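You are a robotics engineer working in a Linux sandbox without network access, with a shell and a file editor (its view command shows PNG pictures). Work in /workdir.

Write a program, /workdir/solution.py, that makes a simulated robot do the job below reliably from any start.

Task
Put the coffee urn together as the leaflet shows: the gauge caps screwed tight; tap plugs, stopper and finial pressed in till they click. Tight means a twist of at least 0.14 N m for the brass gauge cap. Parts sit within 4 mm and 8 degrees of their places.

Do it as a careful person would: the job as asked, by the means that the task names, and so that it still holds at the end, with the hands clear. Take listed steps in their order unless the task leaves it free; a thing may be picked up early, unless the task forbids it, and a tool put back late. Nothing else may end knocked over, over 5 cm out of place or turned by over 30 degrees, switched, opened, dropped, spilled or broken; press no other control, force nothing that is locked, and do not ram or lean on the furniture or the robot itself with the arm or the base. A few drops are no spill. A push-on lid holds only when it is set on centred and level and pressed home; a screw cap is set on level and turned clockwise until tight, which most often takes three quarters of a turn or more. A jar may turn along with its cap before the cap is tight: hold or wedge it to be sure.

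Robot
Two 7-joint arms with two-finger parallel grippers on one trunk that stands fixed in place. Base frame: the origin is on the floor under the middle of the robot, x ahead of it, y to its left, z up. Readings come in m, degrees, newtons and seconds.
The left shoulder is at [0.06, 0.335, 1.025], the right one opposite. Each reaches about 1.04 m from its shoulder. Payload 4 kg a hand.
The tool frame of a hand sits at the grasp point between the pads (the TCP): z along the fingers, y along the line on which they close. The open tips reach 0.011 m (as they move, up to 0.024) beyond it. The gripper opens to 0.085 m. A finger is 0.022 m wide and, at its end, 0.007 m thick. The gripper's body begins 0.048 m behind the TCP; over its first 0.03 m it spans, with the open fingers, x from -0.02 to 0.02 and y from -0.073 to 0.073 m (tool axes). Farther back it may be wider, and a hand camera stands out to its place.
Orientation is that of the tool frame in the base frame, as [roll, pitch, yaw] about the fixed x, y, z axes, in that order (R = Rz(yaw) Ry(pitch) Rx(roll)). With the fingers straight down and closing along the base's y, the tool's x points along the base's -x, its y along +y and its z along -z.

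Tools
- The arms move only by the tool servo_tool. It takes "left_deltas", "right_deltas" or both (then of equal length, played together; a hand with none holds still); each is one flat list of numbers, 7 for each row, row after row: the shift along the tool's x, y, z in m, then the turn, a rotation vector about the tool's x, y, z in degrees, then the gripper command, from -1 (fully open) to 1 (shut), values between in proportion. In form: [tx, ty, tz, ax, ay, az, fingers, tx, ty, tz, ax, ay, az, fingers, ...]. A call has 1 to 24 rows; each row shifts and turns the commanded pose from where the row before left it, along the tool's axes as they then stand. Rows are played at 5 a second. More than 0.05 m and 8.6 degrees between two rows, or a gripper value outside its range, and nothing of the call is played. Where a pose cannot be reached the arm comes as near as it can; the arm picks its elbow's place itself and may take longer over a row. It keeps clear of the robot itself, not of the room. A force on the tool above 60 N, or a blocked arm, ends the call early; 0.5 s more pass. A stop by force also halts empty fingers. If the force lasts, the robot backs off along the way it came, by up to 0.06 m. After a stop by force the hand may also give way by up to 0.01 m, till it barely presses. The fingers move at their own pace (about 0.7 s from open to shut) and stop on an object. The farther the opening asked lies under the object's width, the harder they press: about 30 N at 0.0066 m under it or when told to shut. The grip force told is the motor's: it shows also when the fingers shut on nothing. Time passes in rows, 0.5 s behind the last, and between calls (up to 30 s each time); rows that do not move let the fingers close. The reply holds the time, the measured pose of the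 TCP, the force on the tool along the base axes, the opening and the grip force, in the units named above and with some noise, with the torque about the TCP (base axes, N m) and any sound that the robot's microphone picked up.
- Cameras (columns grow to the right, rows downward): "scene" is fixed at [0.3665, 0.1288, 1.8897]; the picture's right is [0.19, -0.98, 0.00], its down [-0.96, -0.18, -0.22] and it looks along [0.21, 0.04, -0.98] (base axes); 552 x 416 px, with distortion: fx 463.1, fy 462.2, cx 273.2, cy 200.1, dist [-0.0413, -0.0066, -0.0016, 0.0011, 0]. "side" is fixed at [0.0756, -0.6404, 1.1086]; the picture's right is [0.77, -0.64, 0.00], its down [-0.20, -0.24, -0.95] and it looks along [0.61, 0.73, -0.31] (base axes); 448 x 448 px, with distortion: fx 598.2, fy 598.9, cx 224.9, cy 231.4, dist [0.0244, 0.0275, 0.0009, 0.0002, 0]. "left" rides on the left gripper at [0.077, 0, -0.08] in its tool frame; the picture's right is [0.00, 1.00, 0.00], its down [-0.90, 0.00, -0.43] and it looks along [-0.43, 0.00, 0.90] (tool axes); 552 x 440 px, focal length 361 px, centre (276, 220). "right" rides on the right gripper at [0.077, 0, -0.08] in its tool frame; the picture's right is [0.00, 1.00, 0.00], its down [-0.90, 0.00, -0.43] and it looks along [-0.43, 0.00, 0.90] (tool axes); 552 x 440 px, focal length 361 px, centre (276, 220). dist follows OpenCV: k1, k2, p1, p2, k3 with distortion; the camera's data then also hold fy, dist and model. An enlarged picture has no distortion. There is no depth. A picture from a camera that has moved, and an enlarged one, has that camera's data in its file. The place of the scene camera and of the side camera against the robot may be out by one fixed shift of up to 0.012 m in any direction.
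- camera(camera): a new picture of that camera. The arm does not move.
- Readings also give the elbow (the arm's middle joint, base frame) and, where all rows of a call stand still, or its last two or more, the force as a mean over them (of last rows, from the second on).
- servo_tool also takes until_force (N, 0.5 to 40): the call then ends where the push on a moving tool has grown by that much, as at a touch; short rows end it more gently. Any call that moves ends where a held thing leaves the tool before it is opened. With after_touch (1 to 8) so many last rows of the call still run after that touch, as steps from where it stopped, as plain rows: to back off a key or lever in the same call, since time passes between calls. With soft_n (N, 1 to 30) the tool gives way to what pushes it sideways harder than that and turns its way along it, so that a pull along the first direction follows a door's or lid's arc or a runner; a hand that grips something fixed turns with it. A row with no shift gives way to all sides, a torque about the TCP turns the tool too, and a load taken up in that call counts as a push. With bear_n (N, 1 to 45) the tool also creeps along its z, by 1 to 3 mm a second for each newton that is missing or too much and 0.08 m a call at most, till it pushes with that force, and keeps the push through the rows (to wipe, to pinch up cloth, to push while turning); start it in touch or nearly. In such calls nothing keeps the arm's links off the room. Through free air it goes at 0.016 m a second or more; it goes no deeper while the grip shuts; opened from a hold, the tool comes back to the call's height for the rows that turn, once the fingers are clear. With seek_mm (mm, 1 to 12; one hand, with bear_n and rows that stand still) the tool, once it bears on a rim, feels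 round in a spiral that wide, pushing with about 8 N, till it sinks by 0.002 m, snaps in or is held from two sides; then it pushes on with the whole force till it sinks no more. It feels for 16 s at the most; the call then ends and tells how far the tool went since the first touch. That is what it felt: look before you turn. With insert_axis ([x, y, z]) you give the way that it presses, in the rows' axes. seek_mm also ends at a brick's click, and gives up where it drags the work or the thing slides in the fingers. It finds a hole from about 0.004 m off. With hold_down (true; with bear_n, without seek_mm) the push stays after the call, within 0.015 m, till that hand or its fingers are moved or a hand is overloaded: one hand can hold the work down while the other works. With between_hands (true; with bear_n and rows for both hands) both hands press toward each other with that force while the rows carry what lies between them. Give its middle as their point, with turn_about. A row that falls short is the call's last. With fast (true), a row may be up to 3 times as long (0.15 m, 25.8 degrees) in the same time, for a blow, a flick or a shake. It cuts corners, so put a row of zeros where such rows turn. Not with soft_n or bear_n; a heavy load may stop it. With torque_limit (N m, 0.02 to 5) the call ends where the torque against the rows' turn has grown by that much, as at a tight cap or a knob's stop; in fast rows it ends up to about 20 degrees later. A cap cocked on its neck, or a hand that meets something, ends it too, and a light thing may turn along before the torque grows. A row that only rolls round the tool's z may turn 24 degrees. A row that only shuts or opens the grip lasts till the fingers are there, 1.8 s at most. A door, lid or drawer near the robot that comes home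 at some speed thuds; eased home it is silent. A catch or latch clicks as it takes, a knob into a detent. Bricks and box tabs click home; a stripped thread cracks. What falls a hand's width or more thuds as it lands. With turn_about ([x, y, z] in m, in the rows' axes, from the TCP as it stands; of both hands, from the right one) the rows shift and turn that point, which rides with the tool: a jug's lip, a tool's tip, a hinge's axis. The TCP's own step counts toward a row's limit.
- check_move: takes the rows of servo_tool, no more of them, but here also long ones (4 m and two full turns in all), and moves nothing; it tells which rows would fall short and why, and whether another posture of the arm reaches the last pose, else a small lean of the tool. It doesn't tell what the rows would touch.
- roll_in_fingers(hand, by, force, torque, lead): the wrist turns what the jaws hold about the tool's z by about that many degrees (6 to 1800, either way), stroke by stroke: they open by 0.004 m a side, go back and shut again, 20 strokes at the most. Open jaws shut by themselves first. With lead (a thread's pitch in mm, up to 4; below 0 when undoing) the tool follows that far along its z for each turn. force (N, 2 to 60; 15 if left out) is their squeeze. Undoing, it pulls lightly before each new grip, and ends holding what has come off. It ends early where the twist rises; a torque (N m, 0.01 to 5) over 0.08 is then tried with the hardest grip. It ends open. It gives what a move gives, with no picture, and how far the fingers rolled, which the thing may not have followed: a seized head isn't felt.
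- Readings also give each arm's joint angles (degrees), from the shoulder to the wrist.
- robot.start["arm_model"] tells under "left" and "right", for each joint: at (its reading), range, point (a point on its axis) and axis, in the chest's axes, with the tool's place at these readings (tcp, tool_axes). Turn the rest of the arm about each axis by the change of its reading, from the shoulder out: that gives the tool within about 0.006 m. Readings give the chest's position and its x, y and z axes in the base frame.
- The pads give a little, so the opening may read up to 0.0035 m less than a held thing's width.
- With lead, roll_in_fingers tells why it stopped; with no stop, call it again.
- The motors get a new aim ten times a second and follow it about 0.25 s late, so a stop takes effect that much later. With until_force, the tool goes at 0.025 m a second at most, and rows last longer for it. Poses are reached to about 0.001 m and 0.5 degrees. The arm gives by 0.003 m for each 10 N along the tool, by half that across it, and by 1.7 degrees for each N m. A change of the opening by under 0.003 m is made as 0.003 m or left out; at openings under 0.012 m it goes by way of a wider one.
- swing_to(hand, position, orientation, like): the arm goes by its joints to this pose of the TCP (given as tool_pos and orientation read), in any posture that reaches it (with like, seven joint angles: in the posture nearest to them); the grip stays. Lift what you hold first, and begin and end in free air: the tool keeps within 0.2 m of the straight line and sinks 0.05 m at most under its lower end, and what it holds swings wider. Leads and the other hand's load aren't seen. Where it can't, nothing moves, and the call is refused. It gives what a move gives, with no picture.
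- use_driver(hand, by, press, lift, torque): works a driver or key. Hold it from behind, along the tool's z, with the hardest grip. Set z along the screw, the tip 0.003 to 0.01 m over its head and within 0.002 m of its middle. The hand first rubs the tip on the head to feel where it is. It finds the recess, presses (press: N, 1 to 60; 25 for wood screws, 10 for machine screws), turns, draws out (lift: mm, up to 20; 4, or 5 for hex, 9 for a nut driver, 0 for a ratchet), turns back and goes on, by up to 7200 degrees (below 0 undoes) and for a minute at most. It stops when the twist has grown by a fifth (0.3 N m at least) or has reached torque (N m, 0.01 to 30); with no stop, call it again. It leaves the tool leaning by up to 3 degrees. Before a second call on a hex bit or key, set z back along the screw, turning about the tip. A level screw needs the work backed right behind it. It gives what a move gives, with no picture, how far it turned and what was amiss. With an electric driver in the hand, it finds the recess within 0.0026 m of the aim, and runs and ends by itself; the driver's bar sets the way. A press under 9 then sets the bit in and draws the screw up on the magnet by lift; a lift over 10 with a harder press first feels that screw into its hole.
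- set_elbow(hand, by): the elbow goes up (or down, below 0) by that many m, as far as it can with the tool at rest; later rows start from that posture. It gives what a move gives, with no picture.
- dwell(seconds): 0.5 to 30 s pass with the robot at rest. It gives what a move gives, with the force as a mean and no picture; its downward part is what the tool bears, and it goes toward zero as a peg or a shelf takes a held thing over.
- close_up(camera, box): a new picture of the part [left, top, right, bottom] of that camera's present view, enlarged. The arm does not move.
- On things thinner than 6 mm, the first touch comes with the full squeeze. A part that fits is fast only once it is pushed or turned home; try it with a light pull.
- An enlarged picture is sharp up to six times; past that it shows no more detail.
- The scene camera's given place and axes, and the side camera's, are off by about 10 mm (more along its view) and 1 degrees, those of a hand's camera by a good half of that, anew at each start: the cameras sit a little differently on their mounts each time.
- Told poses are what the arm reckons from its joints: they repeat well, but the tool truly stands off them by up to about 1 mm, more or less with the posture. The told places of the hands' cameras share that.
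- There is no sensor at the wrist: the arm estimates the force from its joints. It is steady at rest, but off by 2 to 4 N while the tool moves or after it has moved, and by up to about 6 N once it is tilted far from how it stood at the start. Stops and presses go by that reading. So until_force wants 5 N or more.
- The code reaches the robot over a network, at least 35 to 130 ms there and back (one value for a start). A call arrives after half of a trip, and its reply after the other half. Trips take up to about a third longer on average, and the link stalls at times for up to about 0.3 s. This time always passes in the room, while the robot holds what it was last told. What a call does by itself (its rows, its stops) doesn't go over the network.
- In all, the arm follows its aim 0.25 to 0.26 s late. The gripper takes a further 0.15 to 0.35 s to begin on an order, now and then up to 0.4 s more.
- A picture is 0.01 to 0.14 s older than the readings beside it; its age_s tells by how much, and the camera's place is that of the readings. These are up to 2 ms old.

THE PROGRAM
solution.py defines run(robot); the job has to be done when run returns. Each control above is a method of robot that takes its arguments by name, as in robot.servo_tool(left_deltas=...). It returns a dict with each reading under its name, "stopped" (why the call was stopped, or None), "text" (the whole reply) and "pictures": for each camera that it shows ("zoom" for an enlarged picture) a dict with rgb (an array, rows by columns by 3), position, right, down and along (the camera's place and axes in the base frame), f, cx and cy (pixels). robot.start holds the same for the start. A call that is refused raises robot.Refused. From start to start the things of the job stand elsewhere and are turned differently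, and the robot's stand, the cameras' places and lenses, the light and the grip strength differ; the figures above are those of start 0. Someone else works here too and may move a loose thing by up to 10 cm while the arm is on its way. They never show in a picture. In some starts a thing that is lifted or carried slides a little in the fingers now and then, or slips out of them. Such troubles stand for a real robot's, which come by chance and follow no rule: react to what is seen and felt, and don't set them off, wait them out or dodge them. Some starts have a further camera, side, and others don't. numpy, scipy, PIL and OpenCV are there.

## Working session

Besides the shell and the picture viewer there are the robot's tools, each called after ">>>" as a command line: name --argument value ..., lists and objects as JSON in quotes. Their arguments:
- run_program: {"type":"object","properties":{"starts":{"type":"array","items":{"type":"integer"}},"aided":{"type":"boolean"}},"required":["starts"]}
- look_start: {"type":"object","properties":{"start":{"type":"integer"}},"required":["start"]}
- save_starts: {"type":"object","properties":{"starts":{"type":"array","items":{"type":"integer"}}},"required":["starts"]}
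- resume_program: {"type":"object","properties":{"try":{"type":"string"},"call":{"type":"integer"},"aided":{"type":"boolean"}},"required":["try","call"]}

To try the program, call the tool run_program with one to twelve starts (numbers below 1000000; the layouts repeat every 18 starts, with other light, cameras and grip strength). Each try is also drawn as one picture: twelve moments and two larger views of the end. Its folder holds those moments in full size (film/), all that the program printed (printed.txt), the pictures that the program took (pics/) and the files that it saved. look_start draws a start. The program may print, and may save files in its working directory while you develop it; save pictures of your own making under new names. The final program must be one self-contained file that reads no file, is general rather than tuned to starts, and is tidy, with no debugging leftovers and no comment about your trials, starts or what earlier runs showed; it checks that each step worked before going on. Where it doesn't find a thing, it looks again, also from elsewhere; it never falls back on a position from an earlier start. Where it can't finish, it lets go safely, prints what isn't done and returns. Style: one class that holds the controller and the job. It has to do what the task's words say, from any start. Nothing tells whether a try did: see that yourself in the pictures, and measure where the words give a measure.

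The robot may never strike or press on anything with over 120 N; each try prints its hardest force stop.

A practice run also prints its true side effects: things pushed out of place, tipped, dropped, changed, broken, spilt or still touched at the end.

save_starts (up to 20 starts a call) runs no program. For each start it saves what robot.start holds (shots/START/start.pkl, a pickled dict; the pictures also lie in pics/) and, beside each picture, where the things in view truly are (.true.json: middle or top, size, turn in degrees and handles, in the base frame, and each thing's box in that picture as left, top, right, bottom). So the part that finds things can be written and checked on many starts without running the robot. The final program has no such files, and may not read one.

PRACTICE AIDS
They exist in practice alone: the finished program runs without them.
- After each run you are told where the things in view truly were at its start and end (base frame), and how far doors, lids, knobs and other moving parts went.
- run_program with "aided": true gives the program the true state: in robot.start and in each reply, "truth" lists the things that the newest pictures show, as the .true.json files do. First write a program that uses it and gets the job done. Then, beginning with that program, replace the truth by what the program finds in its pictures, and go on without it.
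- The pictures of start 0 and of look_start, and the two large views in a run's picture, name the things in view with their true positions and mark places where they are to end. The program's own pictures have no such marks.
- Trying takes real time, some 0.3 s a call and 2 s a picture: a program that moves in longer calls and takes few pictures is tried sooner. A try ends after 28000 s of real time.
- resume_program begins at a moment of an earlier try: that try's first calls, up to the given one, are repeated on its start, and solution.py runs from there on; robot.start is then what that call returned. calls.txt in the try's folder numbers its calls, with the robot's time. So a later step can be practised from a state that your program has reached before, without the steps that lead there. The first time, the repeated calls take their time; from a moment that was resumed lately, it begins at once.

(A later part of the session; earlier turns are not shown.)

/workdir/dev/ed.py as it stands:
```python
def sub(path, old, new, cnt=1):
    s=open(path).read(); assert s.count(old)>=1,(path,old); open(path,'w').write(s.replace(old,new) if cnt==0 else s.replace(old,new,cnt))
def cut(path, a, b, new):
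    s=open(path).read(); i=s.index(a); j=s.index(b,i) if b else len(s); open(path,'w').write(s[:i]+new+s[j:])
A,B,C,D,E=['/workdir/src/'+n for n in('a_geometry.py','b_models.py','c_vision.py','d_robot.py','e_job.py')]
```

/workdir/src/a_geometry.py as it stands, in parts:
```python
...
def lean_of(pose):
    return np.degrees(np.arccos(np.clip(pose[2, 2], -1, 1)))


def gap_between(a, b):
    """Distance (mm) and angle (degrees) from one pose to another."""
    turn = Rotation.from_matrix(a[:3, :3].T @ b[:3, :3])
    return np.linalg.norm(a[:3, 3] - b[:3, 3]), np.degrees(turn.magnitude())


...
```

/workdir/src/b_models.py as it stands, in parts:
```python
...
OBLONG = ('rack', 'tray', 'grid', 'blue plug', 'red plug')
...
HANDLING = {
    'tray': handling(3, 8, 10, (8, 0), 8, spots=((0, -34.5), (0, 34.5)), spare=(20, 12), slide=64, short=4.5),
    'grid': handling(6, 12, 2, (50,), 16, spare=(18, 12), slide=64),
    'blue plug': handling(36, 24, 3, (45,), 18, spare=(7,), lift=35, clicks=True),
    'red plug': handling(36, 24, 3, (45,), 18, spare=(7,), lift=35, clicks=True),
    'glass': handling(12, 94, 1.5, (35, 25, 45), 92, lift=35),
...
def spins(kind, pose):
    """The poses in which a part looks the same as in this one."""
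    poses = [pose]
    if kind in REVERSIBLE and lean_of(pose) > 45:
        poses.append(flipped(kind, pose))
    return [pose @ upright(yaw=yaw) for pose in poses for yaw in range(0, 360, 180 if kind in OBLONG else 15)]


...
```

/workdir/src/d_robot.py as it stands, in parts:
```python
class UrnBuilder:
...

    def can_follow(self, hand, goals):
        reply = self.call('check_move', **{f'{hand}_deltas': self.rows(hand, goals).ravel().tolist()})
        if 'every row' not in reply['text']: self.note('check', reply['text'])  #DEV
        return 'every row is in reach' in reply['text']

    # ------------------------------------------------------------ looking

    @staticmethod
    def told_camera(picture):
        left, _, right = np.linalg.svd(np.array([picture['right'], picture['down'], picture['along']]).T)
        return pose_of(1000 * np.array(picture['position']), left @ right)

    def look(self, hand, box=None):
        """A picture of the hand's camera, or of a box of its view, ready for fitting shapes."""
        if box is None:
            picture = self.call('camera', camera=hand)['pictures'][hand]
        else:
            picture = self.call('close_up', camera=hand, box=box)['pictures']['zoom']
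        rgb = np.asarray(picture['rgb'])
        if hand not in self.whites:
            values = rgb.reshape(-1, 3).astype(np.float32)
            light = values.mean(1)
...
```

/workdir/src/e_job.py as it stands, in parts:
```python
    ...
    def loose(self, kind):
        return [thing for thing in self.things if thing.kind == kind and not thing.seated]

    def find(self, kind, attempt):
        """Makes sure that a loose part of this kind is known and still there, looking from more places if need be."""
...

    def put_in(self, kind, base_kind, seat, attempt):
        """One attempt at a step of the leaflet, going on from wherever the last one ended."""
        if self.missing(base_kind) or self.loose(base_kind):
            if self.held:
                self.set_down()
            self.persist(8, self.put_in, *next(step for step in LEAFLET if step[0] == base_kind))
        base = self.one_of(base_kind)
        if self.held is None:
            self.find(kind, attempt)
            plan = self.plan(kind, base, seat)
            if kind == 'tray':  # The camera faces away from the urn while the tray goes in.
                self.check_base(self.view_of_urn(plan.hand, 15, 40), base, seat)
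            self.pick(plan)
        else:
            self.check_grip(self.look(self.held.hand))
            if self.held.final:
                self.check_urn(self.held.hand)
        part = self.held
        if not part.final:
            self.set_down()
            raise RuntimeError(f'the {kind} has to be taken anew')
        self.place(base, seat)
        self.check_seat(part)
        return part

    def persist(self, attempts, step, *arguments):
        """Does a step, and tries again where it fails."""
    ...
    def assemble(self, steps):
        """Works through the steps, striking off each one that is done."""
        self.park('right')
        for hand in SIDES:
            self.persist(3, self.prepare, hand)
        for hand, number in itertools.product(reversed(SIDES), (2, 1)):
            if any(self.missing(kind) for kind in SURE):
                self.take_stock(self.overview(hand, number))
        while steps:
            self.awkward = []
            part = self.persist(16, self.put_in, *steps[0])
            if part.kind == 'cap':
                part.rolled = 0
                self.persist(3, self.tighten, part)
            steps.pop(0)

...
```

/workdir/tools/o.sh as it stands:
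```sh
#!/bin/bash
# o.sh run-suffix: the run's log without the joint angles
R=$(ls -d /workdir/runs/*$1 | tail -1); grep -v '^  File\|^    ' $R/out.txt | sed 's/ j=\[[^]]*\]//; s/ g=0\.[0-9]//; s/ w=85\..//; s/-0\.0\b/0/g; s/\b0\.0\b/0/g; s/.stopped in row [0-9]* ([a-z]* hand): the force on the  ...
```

```bash
cd /workdir; tools/o.sh 055_start128 | awk '/pick glass/{f=1} /pick cap/{f=0} f' | grep -v "lead\|swing" | cut -c1-150 | sed -n 28,150p
```

```text
   before [-0.1 -0.8 0] 0.60 
#192 t=314 r [630.1 -47.4 880.5] e[-0.2 0.4 0.8][-0.1 0.3 0.2] F[-1.1 2.5 0.6] w=25.1 
#193 t=316 r [630.5 -47.5 844.2] e[0.2 0.3 -0.5][-0.2 -0.2 0.2] F[-2.2 2.0 0.8] w=25.1 
#194 t=318 r [630.6 -47.3 844.7]  F[-2.2 2.0 0.6] w=11.6 g=42.1 
#195 t=320 r [630.7 -48.8 895.0] e[0.4 -1.0 0.3][0.3 -0.2 0.3] F[-1.3 0.9 -0.7] w=11.6 g=41.9  p64
   grip 0.53 
   place 9.75 30.00
#198 t=324 r [615.6 68.3 1055.7] e[-0.7 1.2 -1.2][-0.1 -0.2 0.1] F[-1.6 1.2 -0.9] w=11.6 g=41.3  p65
   grip 0.55 
   base urn [0 0.5 0.6] -0.02 0.66
#200 t=326 r [616.4 67.9 1040.5] e[0.2 0.1 0][-0.1 0.3 -0.2] F[-3.0 1.2 0.2] w=11.6 g=42.2  p66
   grip 0.56 
   base urn [0.1 -0.4 0] -0.01 0.68
#202 t=328 r [616.4 66.8 1038.6] e[0 -0.6 0.1][0 0.1 0.3] F[-2.5 1.1 0.7] w=11.6 g=42.3 
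#203 t=329 r [615.9 67.4 1026.6] e[-0.5 0 0.1][0 -0.3 -0.2] F[-1.6 1.9 0.1] w=11.6 g=41.7 
#204 t=332 r [616.6 67.8 959.5] e[0.2 0.4 0][0 0.1 0.3] F[-0.3 1.7 -1.7] w=11.6 g=42.2 
#205 t=334 r [616.7 67.2 942.7] e[0.3 -0.2 1.7][0.1 0 -0.2] F[-0.9 2.7 2.7] w=11.6 g=42.2 
   height 0.17 
#206 t=335 r [616.7 67.0 940.1]  F[-0.6 2.7 -0.1] w=19.1 
#207 t=337 r [616.3 67.2 983.3] e[-0.4 0.2 1.2][0.1 -0.1 0] F[-1.5 2.8 0.2] w=19.1  p67
#209 t=340 r [521.2 11.9 997.5] e[0.2 -0.3 -0.8][0 0 0] F[-1.1 3.0 -0.6] w=19.1  p68
   seated glass [0.2 -1.1 0] 0.51 0.29 
#212 t=342 r [573.3 -175.3 1096.3] e[-0.1 -0.3 0.3][0.3 -0.2 0] F[-1.9 1.4 0] w=84.8  p69
   pick seal right 11.43 31.70 30.00 150.00
#215 t=347 r [497.4 -84.3 786.5] e[-1.5 -1.2 -0.6][-0.1 0.4 0] F[0.1 0.7 0.7] w=32.0  p70
   before [0.2 -0.7 -0.1] 0.85 
#217 t=349 r [499.7 -83.9 772.6] e[0.6 -0.2 0.6][-0.1 -0.2 0] F[-0.5 1.7 0.2] w=32.0 
#218 t=350 r [498.6 -83.9 747.0] e[-0.5 -0.2 0][-0.1 -0.2 0] F[-0.5 1.8 1.9] w=32.0 
#219 t=352 r [498.7 -83.9 747.2]  F[-0.5 2.0 2.1] w=14.5 g=3.2 
#220 t=354 r [499.8 -82.8 787.1] e[0.7 0.9 0.1][-0.1 0.3 0] F[0.2 2.4 0.6] w=14.5 g=3.8  p71
   grip 0.69 
   place 10.35 45.00
#223 t=359 r [617.1 145.5 977.2] e[-1.6 -1.4 -1.1][0 -0.2 0.2] F[0.2 1.4 0.4] w=14.5 g=3.0  p72
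   grip 0.64 
   base urn [-0.3 -0.6 -1.1] 0.22 0.71
#225 t=361 r [619.7 146.8 961.9] e[1.2 0.5 1.7][0.1 0.2 -0.2] F[0.5 2.8 0.2] w=14.5 g=4.0  p73
   grip 0.69 
   base urn [0.5 0.2 1.0] 0.10 0.73
#227 t=363 r [618.4 146.8 959.8] e[-0.5 0.2 0.6][0.2 -0.3 0] F[1.4 2.3 1.0] w=14.5 g=3.6 
#228 t=364 r [618.5 146.4 955.3] e[-0.4 -0.2 -0.4][-0.4 0.2 0] F[1.2 2.3 0.1] w=14.5 g=3.1 
#229 t=366 r [618.6 146.4 955.4]  F[1.2 2.3 0.1] w=17.5 g=1.8 
#230 t=368 r [618.9 146.5 942.7] e[0 -0.1 0][-0.2 0.2 0] F[0.8 3.1 0.8] w=18.5 g=6.6 
   height 0.00 
#231 t=370 r [618.9 146.5 942.8]  F[0.9 3.2 0.8] w=26.1 
#232 t=371 r [618.8 146.2 952.1] e[-0.1 -0.4 -0.1][0.3 -0.3 0] F[0.2 3.0 0.8] w=26.1 
#233 t=372 r [618.8 146.1 952.2]  F[0.1 2.8 0.8] w=18.8 g=16.0 
   ! 18.80 
#234 t=374 r [618.9 146.1 952.2]  F[0.2 2.8 0.7] w=26.1 
#235 t=375 r [618.9 147.5 947.5] e[0 0.9 -0.2][-0.2 0.2 0] F[0.7 2.7 -0.2] w=26.1 
#236 t=376 r [618.9 147.5 947.6]  F[0.5 2.8 0] w=18.5 g=12.2 
#237 t=378 r [618.8 146.3 959.2] e[-0.1 -0.3 0][-0.2 0.1 0] F[-0.2 2.5 0.2] w=18.5 g=12.0 
#238 t=379 r [618.8 146.1 959.2]  F[0 2.4 0.3] w=18.5 g=27.4 
#239 t=380 r [619.0 146.3 979.0] e[0.2 0.2 -0.2][0 0 0] F[-1.9 1.2 -0.7] w=18.5 g=27.7 
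Trying again: the seal got stuck on the end of the glass. p74
#243 t=387 r [596.6 -271.7 787.9] e[1.4 -1.6 0.8][-0.1 -0.3 0.3] F[-3.3 2.7 -2.0] w=18.5 g=27.4 
#244 t=390 r [594.4 -269.7 752.3] e[-0.8 0.4 6.2][-0.2 0.2 -0.2] F[-1.8 1.3 -0.2] w=18.5 g=26.9 [STOP]
#245 t=391 r [594.4 -269.7 752.3]  F[-1.8 1.2 -0.2] w=25.1 
   ! set down 0.00 30.12 
#246 t=392 r [595.3 -270.0 786.8] e[0.1 0.1 -0.3][-0.2 0.2 -0.2] F[0.1 0.4 -0.3] w=25.1 
Trying again: the seal has to be taken anew.
#248 t=396 r [591.0 98.5 1108.0] e[-2.4 -1.5 2.0][0.1 -0.3 0.3] F[-1.1 1.7 0.4]  p75 p76
#259 t=404 r [573.0 -174.2 1095.2] e[-0.4 0.8 -0.8][0.2 0.2 -0.1] F[0.6 1.6 -0.3]  p83 p84
   examined seal [598.6 -270.2 724.2] 0.00 (0.79 0.82) True 
   pick seal right 11.40 31.70 30.00 158.00
#263 t=411 r [563.2 -52.2 787.3] e[0.4 0 0.1][-0.2 -0.2 0.2] F[1.3 2.5 -0.1] w=31.7  p85
   before [0.1 -0.8 -0.1] 0.85 
#265 t=412 r [563.3 -53.3 772.1] e[0.4 -0.3 0][-0.1 0.3 -0.3] F[0.4 1.8 0.2] w=31.7 
#266 t=414 r [562.8 -53.1 747.1] e[-0.1 -0.1 0][0.3 -0.1 0.2] F[-0.4 3.0 0] w=31.7 
#267 t=415 r [562.8 -53.0 747.3]  F[-0.4 3.1 0.1] w=13.5 g=3.5 
#268 t=417 r [563.2 -53.3 787.0] e[0.3 -0.3 -0.1][-0.2 -0.1 0.2] F[-1.1 1.9 -0.1] w=13.5 g=3.3  p86
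   grip 0.70 
   place 11.81 45.00
#271 t=422 r [622.0 149.5 978.2] e[0.1 0 0][0.1 0.3 -0.2] F[-0.6 1.0 0.6] w=13.5 g=3.5  p87
   grip 0.66 
   base urn [-0.5 0.1 0.2] 0.31 0.73
#273 t=424 r [621.8 149.0 961.6] e[0.4 -0.7 0.2][0.2 -0.3 0.1] F[-1.0 1.3 0] w=13.5 g=4.2  p88
   grip 0.69 
   base urn [0.2 -0.4 0.2] 0.23 0.77
#275 t=426 r [622.0 149.3 960.0] e[0.4 0 0.4][0.2 0.2 0.1] F[-1.4 2.1 -0.7] w=13.5 g=3.7 
#276 t=427 r [621.2 149.4 955.8] e[-0.4 0.1 -0.3][-0.4 0.2 0.1] F[-0.9 0.8 0.8] w=13.5 g=4.0 
#277 t=428 r [621.2 149.5 955.9]  F[-1.0 0.9 0.7] w=16.8 
#278 t=431 r [621.9 150.6 947.7] e[0.3 1.3 4.6][0.1 -0.6 -0.3] F[-0.9 0.1 5.3] w=18.2 g=5.5 
#279 t=432 r [621.4 150.3 947.8] e[-0.2 1.0 0.1][-0.1 -0.4 -0.3] F[-0.7 1.1 1.3] w=18.2 g=6.1 
   height 0.00 
#280 t=433 r [621.4 150.2 947.6]  F[-0.6 1.1 0.4] w=26.1 
#281 t=434 r [621.7 148.5 952.9] e[0.1 -0.8 0.3][0.4 0.1 0.2] F[-0.6 0.8 0.5] w=26.1 
#282 t=436 r [621.6 148.4 953.0]  F[-0.7 0.7 0.5] w=18.2 g=16.6 
   ! 18.20 
#283 t=437 r [621.7 148.4 952.9]  F[-0.6 0.8 0.5] w=25.7 
#284 t=438 r [621.0 149.6 948.0] e[-0.6 0.3 -0.1][-0.1 0.1 -0.3] F[-0.5 1.0 -0.6] w=25.7 
#285 t=439 r [621.1 149.6 948.1]  F[-0.4 0.9 -0.5] w=18.2 g=12.2 
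#286 t=441 r [621.7 149.2 959.4] e[0.1 -0.1 -0.2][-0.1 -0.4 0.2] F[-0.1 1.1 -0.4] w=18.2 g=11.8 
#287 t=442 r [621.7 149.2 959.5]  F[-0.1 1.1 -0.4] w=18.2 g=24.4 
#288 t=444 r [621.5 149.2 979.7] e[-0.2 0 0.1][0 0 0] F[0 1.9 -0.1] w=18.2 g=24.5 
Trying again: the seal got stuck on the end of the glass. p89
#291 t=449 r [559.0 -69.6 786.1] e[-0.4 0.6 -1.0][0 0.3 -0.2] F[-0.5 3.1 1.0] w=18.2 g=24.8 
#292 t=452 r [560.3 -70.0 749.3] e[0.9 0.2 3.2][-0.1 -0.1 -0.1] F[0.3 2.3 1.2] w=18.2 g=24.6 [STOP]
#293 t=453 r [560.1 -69.8 749.2]  F[0.1 2.5 0.7] w=25.7 
   ! set down 0.00 22.31 
#294 t=455 r [559.7 -69.6 787.2] e[0.3 0.6 0.1][-0.1 -0.1 -0.1] F[-0.2 1.9 -1.6] w=25.7 
Trying again: the seal has to be taken anew.
#296 t=458 r [724.0 -160.6 1068.3] e[0.4 -0.6 -0.5][0.2 0.3 0.2] F[0 1.1 -0.8]  p90 p91
#301 t=462 r [593.3 101.0 1104.9] e[-0.1 1.0 -1.1][-0.1 -0.1 -0.1] F[-0.9 2.6 1.0]  p93 p94
   examined seal [562.5 -67.8 724.2] 0.00 (0.85 0.75) True 
   pick seal right 11.57 31.70 42.99 158.00
#305 t=470 r [562.9 -68.7 787.5] e[1.0 -0.3 0.3][-0.1 -0.1 -0.1] F[0.6 0.9 -0.8] w=31.7  p95
   before [0.7 -0.5 -0.1] 0.86 
#307 t=471 r [562.8 -68.9 771.5] e[0.2 0 -0.6][-0.1 -0.1 -0.1] F[-0.3 1.9 0.4] w=31.7 
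#308 t=473 r [562.0 -69.4 747.4] e[-0.6 -0.5 0.3][-0.1 -0.1 0.4] F[-0.1 1.6 0.4] w=31.7 
#309 t=474 r [562.3 -69.5 747.9]  F[-0.2 1.7 0.5] w=12.9 g=5.4 
#310 t=477 r [562.6 -68.5 786.7] e[0 0.4 -0.4][0 -0.1 -0.2] F[0.6 2.2 0.6] w=12.9 g=5.2  p96
   grip 0.66 
   place 10.95 45.00
#313 t=482 r [621.3 148.4 979.0] e[0.2 -0.3 0.1][0 0.3 -0.1] F[1.1 2.5 -0.4] w=12.9 g=5.7  p97
   grip 0.65 
   base urn [0.1 0.1 0.4] 0.29 0.74
#315 t=484 r [621.0 149.3 962.8] e[-0.2 0.3 0.5][0.1 -0.2 0.3] F[0.3 2.3 -1.0] w=12.9 g=5.2  p98
   grip 0.67 
   base urn [-0.1 0 -0.3] 0.26 0.78
#317 t=485 r [621.1 148.9 959.2] e[0 -0.1 -0.8][0.1 0.1 0] F[1.0 2.4 -0.2] w=12.9 g=4.7 
#318 t=486 r [620.8 148.7 956.5] e[-0.3 -0.3 0][0.1 0.2 0] F[1.2 1.6 -0.2] w=12.9 g=5.0 
#319 t=488 r [620.8 148.7 956.6]  F[1.2 1.6 0] w=17.2 g=1.0 
#320 t=490 r [622.1 149.4 946.3] e[1.0 0.4 2.8][-0.1 -0.1 0] F[-0.8 -0.9 4.1] w=18.2 g=5.2 
```

```bash
cd /workdir; ls runs/055_start127 | head -30; ls tools dev; cat tools/build.sh
```

```text
calls.txt
film
film.png
log.pkl
out.txt
pics
printed.txt
solution.py
dev:
b2.py
ba.py
base.py
c1.py
c2.py
c3.py
c4.py
c5.py
c6.py
cal.pkl
cal2.pkl
cal3.pkl
cams0.pkl
cf1.py
d1.py
drop.py
e1.py
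e2.py
e3.py
e4.py
ed.py
f1.py
f2.py
f3.py
g1.py
g2.py
g3.py
g4.py
g5.py
geo.py
gl1.py
gr1.py
gr2.py
h1.py
h2.py
h3.py
hooks.py
lg.py
m1.py
m2.py
m3.py
m4.py
m5.py
m6.py
mount.py
mount2.py
n1.py
n2.py
n3.py
off.py
p1.py
p2.py
p3.py
q1.py
q2.py
r1.py
s1.py
sim.py
t1.py
t2.py
t3.py
t4.py
t5.py
t6.py
t7.py
truth0.pkl
u1.py
u2.py
u3.py
urn0.pkl
urn1.pkl
urn2.pkl
x0.py
x1.py
x2.py
y1.py

tools:
a.sh
build.sh
last.sh
lp.py
mont.py
o.sh
pv.py
s.py
#!/bin/bash
cd /workdir
if [ "$1" = final ]; then cat src/[a-e]_*.py | grep -v '#DEV' > solution.py; else cat src/[a-e]_*.py dev/hooks.py $1 > solution.py; fi
python3 -c "import ast;ast.parse(open('/workdir/solution.py').read())" && wc -l solution.py
```

```bash
cd /workdir; cp -r src /tmp/src_ctx10a; cat > /tmp/e.py <<'E'
exec(open('/workdir/dev/ed.py').read())
sub(E,'''            self.find(kind, attempt)
            plan = self.plan(kind, base, seat)
''','''            self.find(kind, attempt)
            for part in self.loose(kind):
                if self.lies_in(part, base.pose @ seat):
                    self.note('!', 'lies in its seat', self.true(kind, part.pose, True))  #DEV
                    part.seated = True
                    return part
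            plan = self.plan(kind, base, seat)
''')
sub(E,'''    def put_in(self, kind, base_kind, seat, attempt):''','''    @staticmethod
    def lies_in(part, seat):
        """Whether a part that needs no pressing was found right in its seat."""
        distance, angle = min(gap_between(pose, seat) for pose in spins(part.kind, part.pose))
        return not HANDLING[part.kind].clicks and distance < 2 and lean_of(part.pose) < 3 and angle < 9

    def put_in(self, kind, base_kind, seat, attempt):''')
sub(E,'self.persist(16, self.put_in, *steps[0])','self.persist(20, self.put_in, *steps[0])')
E
python3 /tmp/e.py; tools/build.sh
```

```text
1863 solution.py
```

```bash
cd /workdir; cat > /tmp/e.py <<'E'
exec(open('/workdir/dev/ed.py').read())
sub(E,'''        """Whether a part that needs no pressing was found right in its seat."""
        distance, angle = min(gap_between(pose, seat) for pose in spins(part.kind, part.pose))
        return not HANDLING[part.kind].clicks and distance < 2 and lean_of(part.pose) < 3 and angle < 9
''','''        """Whether a round part that needs no pressing was found right in its seat."""
        plain = not HANDLING[part.kind].clicks and part.kind not in OBLONG
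        return plain and gap_between(part.pose, seat)[0] < 2 and lean_of(part.pose) < 3
''')
E
python3 /tmp/e.py; tools/build.sh
```

```text
1863 solution.py
```

>>> run_program --starts '[129,130,131,132,133]' --aided true

```text
start 129: the program ran to its end; ended at 145 s after 94 calls; force stops 0; side effects: none; picture: runs/056_start129/film.png
truly, at the start (base frame, m): inner coffee pot middle [0.767, 0.283, 0.78], turned -97.0 degrees; brass filter basket middle [0.746, 0.465, 0.75], turned -83.0 degrees; water spreader middle [0.554, 0.45, 0.733], turned -66.0 degrees; domed urn lid middle [0.847, -0.133, 0.765], turned -87.0 degrees; urn drip tray middle [0.553, 0.281, 0.73], turned -93.0 degrees; black drip grid middle [0.645, 0.3, 0.734], turned -90.0 degrees; gauge glass middle [0.651, -0.047, 0.777], turned -89.0 degrees; orange gauge seal middle [0.56, -0.052, 0.724], turned -119.0 degrees; gauge glass middle [0.652, -0.094, 0.777], turned -89.0 degrees; orange gauge seal middle [0.519, -0.081, 0.724], turned -83.0 degrees; brass finial middle [0.712, -0.086, 0.738], turned -114.0 degrees; brass gauge cap middle [0.533, -0.16, 0.734], turned -80.0 degrees; blue tap plug middle [0.652, -0.144, 0.748], turned -89.0 degrees; brass gauge cap middle [0.653, -0.276, 0.734], turned -96.0 degrees; red tap plug middle [0.653, -0.2, 0.748], turned -89.0 degrees; black filler stopper middle [0.524, -0.211, 0.734], turned -90.0 degrees
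truly, at the end (base frame, m): inner coffee pot middle [0.767, 0.283, 0.78], turned -97.0 degrees; brass filter basket middle [0.746, 0.465, 0.75], turned -83.0 degrees; water spreader middle [0.554, 0.45, 0.733], turned -66.0 degrees; domed urn lid middle [0.847, -0.133, 0.765], turned -87.0 degrees; urn drip tray middle [0.553, 0.281, 0.73], turned -93.0 degrees; black drip grid middle [0.645, 0.3, 0.734], turned -90.0 degrees; gauge glass middle [0.651, -0.047, 0.777], turned -89.0 degrees; orange gauge seal middle [0.56, -0.052, 0.724], turned -119.0 degrees; gauge glass middle [0.652, -0.094, 0.777], turned -89.0 degrees; orange gauge seal middle [0.519, -0.081, 0.724], turned -83.0 degrees; brass finial middle [0.712, -0.086, 0.738], turned -114.0 degrees; brass gauge cap middle [0.533, -0.16, 0.734], turned -80.0 degrees; blue tap plug middle [0.652, -0.144, 0.748], turned -89.0 degrees; brass gauge cap middle [0.653, -0.276, 0.734], turned -96.0 degrees; red tap plug middle [0.653, -0.2, 0.748], turned -89.0 degrees; black filler stopper middle [0.524, -0.211, 0.734], turned -90.0 degrees
Traceback (most recent call last):
AttributeError: 'types.SimpleNamespace' object has no attribute 'tone'
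Stopped: 'types.SimpleNamespace' object has no attribute 'tone'. Not done: tray, grid, blue plug, red plug, glass, glass, seal, seal, cap, cap, stopper, pot, basket, spreader, lid, finial.
spent {'servo_tool': (15, 13), 'swing_to': (5, 7), 'check_move': (12, 7), 'camera': (12, 6), 'close_up': (50, 36)} 202 cpu 85

start 130: the program ran to its end; ended at 895 s after 505 calls; force stops 0; side effects: none; picture: runs/056_start130/film.png
truly, at the start (base frame, m): inner coffee pot middle [0.764, 0.279, 0.78], turned -90.0 degrees; brass filter basket middle [0.765, 0.427, 0.75], turned -98.0 degrees; water spreader middle [0.563, 0.498, 0.733], turned -76.0 degrees; domed urn lid middle [0.85, -0.247, 0.765], turned -62.0 degrees; urn drip tray middle [0.543, 0.313, 0.73], turned -82.0 degrees; black drip grid middle [0.647, 0.304, 0.734], turned -94.0 degrees; gauge glass middle [0.606, -0.133, 0.777], turned -89.0 degrees; orange gauge seal middle [0.512, -0.062, 0.724], turned -86.0 degrees; gauge glass middle [0.607, -0.18, 0.777], turned -89.0 degrees; orange gauge seal middle [0.548, -0.124, 0.724], turned -64.0 degrees; brass finial middle [0.593, -0.077, 0.738], turned -74.0 degrees; brass gauge cap middle [0.665, -0.201, 0.734], turned -108.0 degrees; blue tap plug middle [0.608, -0.23, 0.748], turned -89.0 degrees; brass gauge cap middle [0.536, -0.234, 0.734], turned -99.0 degrees; red tap plug middle [0.608, -0.286, 0.748], turned -89.0 degrees; black filler stopper middle [0.519, -0.287, 0.734], turned -91.0 degrees
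truly, at the end (base frame, m): inner coffee pot middle [0.715, 0.11, 0.87], turned -111.0 degrees; brass filter basket middle [0.716, 0.109, 0.915], turned -113.0 degrees; water spreader middle [0.716, 0.109, 0.936], turned -107.0 degrees; domed urn lid middle [0.717, 0.11, 0.955], turned -32.0 degrees; urn drip tray middle [0.564, 0.109, 0.734], turned -90.0 degrees; black drip grid middle [0.565, 0.109, 0.742], turned -90.0 degrees; gauge glass middle [0.623, 0.07, 0.875], turned -75.0 degrees; orange gauge seal middle [0.623, 0.149, 0.919], turned -75.0 degrees; gauge glass middle [0.622, 0.149, 0.875], turned -60.0 degrees; orange gauge seal middle [0.623, 0.07, 0.919], turned -60.0 degrees; brass finial middle [0.717, 0.11, 1.009], turned -104.0 degrees; brass gauge cap middle [0.623, 0.15, 0.92], turned -78.0 degrees; blue tap plug middle [0.567, 0.15, 0.831], turned -90.0 degrees; brass gauge cap middle [0.623, 0.07, 0.92], turned -83.0 degrees; red tap plug middle [0.567, 0.07, 0.831], turned -90.0 degrees; black filler stopper middle [0.717, 0.011, 0.908], turned 30.0 degrees
The coffee urn is put together.
spent {'servo_tool': (286, 288), 'swing_to': (13, 19), 'check_move': (62, 16), 'camera': (123, 61), 'close_up': (17, 12), 'roll_in_fingers': (4, 150)} 666 cpu 83

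start 131: the program ran to its end; ended at 931 s after 513 calls; force stops 0; side effects: none; picture: runs/056_start131/film.png
truly, at the start (base frame, m): inner coffee pot middle [0.769, 0.302, 0.78], turned -85.0 degrees; brass filter basket middle [0.716, 0.489, 0.75], turned -117.0 degrees; water spreader middle [0.564, 0.444, 0.733], turned -74.0 degrees; domed urn lid middle [0.869, -0.16, 0.765], turned -66.0 degrees; urn drip tray middle [0.541, 0.278, 0.73], turned -93.0 degrees; black drip grid middle [0.649, 0.281, 0.734], turned -86.0 degrees; gauge glass middle [0.64, -0.14, 0.777], turned -99.0 degrees; orange gauge seal middle [0.563, -0.053, 0.724], turned -104.0 degrees; gauge glass middle [0.632, -0.186, 0.777], turned -99.0 degrees; orange gauge seal middle [0.541, -0.136, 0.724], turned -74.0 degrees; brass finial middle [0.736, -0.083, 0.738], turned -107.0 degrees; brass gauge cap middle [0.645, -0.064, 0.734], turned -58.0 degrees; blue tap plug middle [0.624, -0.235, 0.748], turned -99.0 degrees; brass gauge cap middle [0.545, -0.201, 0.734], turned -94.0 degrees; red tap plug middle [0.615, -0.291, 0.748], turned -99.0 degrees; black filler stopper middle [0.556, -0.317, 0.734], turned -105.0 degrees
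truly, at the end (base frame, m): inner coffee pot middle [0.717, 0.111, 0.87], turned -100.0 degrees; brass filter basket middle [0.716, 0.112, 0.915], turned -146.0 degrees; water spreader middle [0.714, 0.113, 0.936], turned -103.0 degrees; domed urn lid middle [0.717, 0.109, 0.955], turned -49.0 degrees; urn drip tray middle [0.566, 0.109, 0.734], turned -90.0 degrees; black drip grid middle [0.567, 0.109, 0.742], turned -91.0 degrees; gauge glass middle [0.623, 0.15, 0.875], turned -75.0 degrees; orange gauge seal middle [0.623, 0.15, 0.919], turned -89.0 degrees; gauge glass middle [0.624, 0.07, 0.875], turned -90.0 degrees; orange gauge seal middle [0.623, 0.07, 0.919], turned -89.0 degrees; brass finial middle [0.717, 0.109, 1.009], turned -92.0 degrees; brass gauge cap middle [0.623, 0.07, 0.92], turned -43.0 degrees; blue tap plug middle [0.567, 0.15, 0.831], turned -90.0 degrees; brass gauge cap middle [0.623, 0.15, 0.92], turned -64.0 degrees; red tap plug middle [0.567, 0.07, 0.831], turned -90.0 degrees; black filler stopper middle [0.717, 0.011, 0.908], turned -74.0 degrees
The coffee urn is put together.
spent {'servo_tool': (283, 276), 'swing_to': (13, 18), 'check_move': (64, 19), 'camera': (125, 66), 'close_up': (24, 22), 'roll_in_fingers': (4, 164)} 721 cpu 113

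start 132: the program ran to its end; ended at 923 s after 522 calls; force stops 0; side effects: none; picture: runs/056_start132/film.png
truly, at the start (base frame, m): inner coffee pot middle [0.763, 0.29, 0.78], turned -84.0 degrees; brass filter basket middle [0.767, 0.482, 0.75], turned -89.0 degrees; water spreader middle [0.569, 0.508, 0.733], turned -118.0 degrees; domed urn lid middle [0.859, -0.139, 0.765], turned -94.0 degrees; urn drip tray middle [0.542, 0.329, 0.73], turned -91.0 degrees; black drip grid middle [0.642, 0.287, 0.734], turned -86.0 degrees; gauge glass middle [0.621, -0.125, 0.777], turned -84.0 degrees; orange gauge seal middle [0.552, -0.045, 0.724], turned -95.0 degrees; gauge glass middle [0.625, -0.172, 0.777], turned -84.0 degrees; orange gauge seal middle [0.516, -0.041, 0.724], turned -92.0 degrees; brass finial middle [0.619, -0.045, 0.738], turned -61.0 degrees; brass gauge cap middle [0.509, -0.095, 0.734], turned -92.0 degrees; blue tap plug middle [0.63, -0.222, 0.748], turned -84.0 degrees; brass gauge cap middle [0.561, -0.214, 0.734], turned -92.0 degrees; red tap plug middle [0.636, -0.278, 0.748], turned -84.0 degrees; black filler stopper middle [0.565, -0.311, 0.734], turned -89.0 degrees
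truly, at the end (base frame, m): inner coffee pot middle [0.716, 0.111, 0.87], turned -101.0 degrees; brass filter basket middle [0.716, 0.109, 0.915], turned -119.0 degrees; water spreader middle [0.717, 0.109, 0.936], turned -148.0 degrees; domed urn lid middle [0.717, 0.11, 0.955], turned -78.0 degrees; urn drip tray middle [0.566, 0.109, 0.734], turned 90.0 degrees; black drip grid middle [0.566, 0.109, 0.742], turned -90.0 degrees; gauge glass middle [0.623, 0.15, 0.875], turned -61.0 degrees; orange gauge seal middle [0.622, 0.149, 0.919], turned -90.0 degrees; gauge glass middle [0.623, 0.069, 0.875], turned -72.0 degrees; orange gauge seal middle [0.623, 0.069, 0.919], turned -105.0 degrees; brass finial middle [0.717, 0.11, 1.009], turned -61.0 degrees; brass gauge cap middle [0.623, 0.069, 0.92], turned -77.0 degrees; blue tap plug middle [0.566, 0.149, 0.831], turned -90.0 degrees; brass gauge cap middle [0.622, 0.149, 0.92], turned -75.0 degrees; red tap plug middle [0.567, 0.069, 0.831], turned -90.0 degrees; black filler stopper middle [0.717, 0.011, 0.908], turned 16.0 degrees
Trying again: the tray is not where it was.
The coffee urn is put together.
spent {'servo_tool': (293, 296), 'swing_to': (14, 22), 'check_move': (66, 17), 'camera': (126, 63), 'close_up': (19, 15), 'roll_in_fingers': (4, 167)} 720 cpu 93

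start 133: the program ran to its end; ended at 870 s after 507 calls; force stops 0; side effects: none; picture: runs/056_start133/film.png
truly, at the start (base frame, m): inner coffee pot middle [0.769, 0.314, 0.78], turned -92.0 degrees; brass filter basket middle [0.717, 0.501, 0.75], turned -75.0 degrees; water spreader middle [0.555, 0.46, 0.733], turned -81.0 degrees; domed urn lid middle [0.848, -0.194, 0.765], turned -63.0 degrees; urn drip tray middle [0.554, 0.287, 0.73], turned -96.0 degrees; black drip grid middle [0.649, 0.285, 0.734], turned -90.0 degrees; gauge glass middle [0.609, -0.112, 0.777], turned -78.0 degrees; orange gauge seal middle [0.528, -0.037, 0.724], turned -118.0 degrees; gauge glass middle [0.619, -0.158, 0.777], turned -78.0 degrees; orange gauge seal middle [0.575, -0.05, 0.724], turned -90.0 degrees; brass finial middle [0.75, -0.043, 0.738], turned -70.0 degrees; brass gauge cap middle [0.538, -0.138, 0.734], turned -89.0 degrees; blue tap plug middle [0.63, -0.207, 0.748], turned -78.0 degrees; brass gauge cap middle [0.545, -0.183, 0.734], turned -82.0 degrees; red tap plug middle [0.642, -0.261, 0.748], turned -78.0 degrees; black filler stopper middle [0.531, -0.257, 0.734], turned -73.0 degrees
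truly, at the end (base frame, m): inner coffee pot middle [0.717, 0.11, 0.87], turned -108.0 degrees; brass filter basket middle [0.718, 0.11, 0.915], turned -104.0 degrees; water spreader middle [0.717, 0.11, 0.936], turned -111.0 degrees; domed urn lid middle [0.717, 0.11, 0.955], turned -46.0 degrees; urn drip tray middle [0.566, 0.109, 0.734], turned -90.0 degrees; black drip grid middle [0.567, 0.109, 0.742], turned -90.0 degrees; gauge glass middle [0.623, 0.15, 0.875], turned -60.0 degrees; orange gauge seal middle [0.623, 0.15, 0.919], turned -93.0 degrees; gauge glass middle [0.624, 0.07, 0.875], turned -60.0 degrees; orange gauge seal middle [0.623, 0.069, 0.919], turned -75.0 degrees; brass finial middle [0.717, 0.11, 1.009], turned -84.0 degrees; brass gauge cap middle [0.623, 0.15, 0.92], turned -126.0 degrees; blue tap plug middle [0.567, 0.15, 0.831], turned -90.0 degrees; brass gauge cap middle [0.623, 0.07, 0.92], turned -72.0 degrees; red tap plug middle [0.567, 0.07, 0.831], turned -90.0 degrees; black filler stopper middle [0.717, 0.011, 0.908], turned 32.0 degrees
The coffee urn is put together.
spent {'servo_tool': (285, 277), 'swing_to': (13, 20), 'check_move': (62, 16), 'camera': (123, 61), 'close_up': (20, 14), 'roll_in_fingers': (4, 173)} 684 cpu 80
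```

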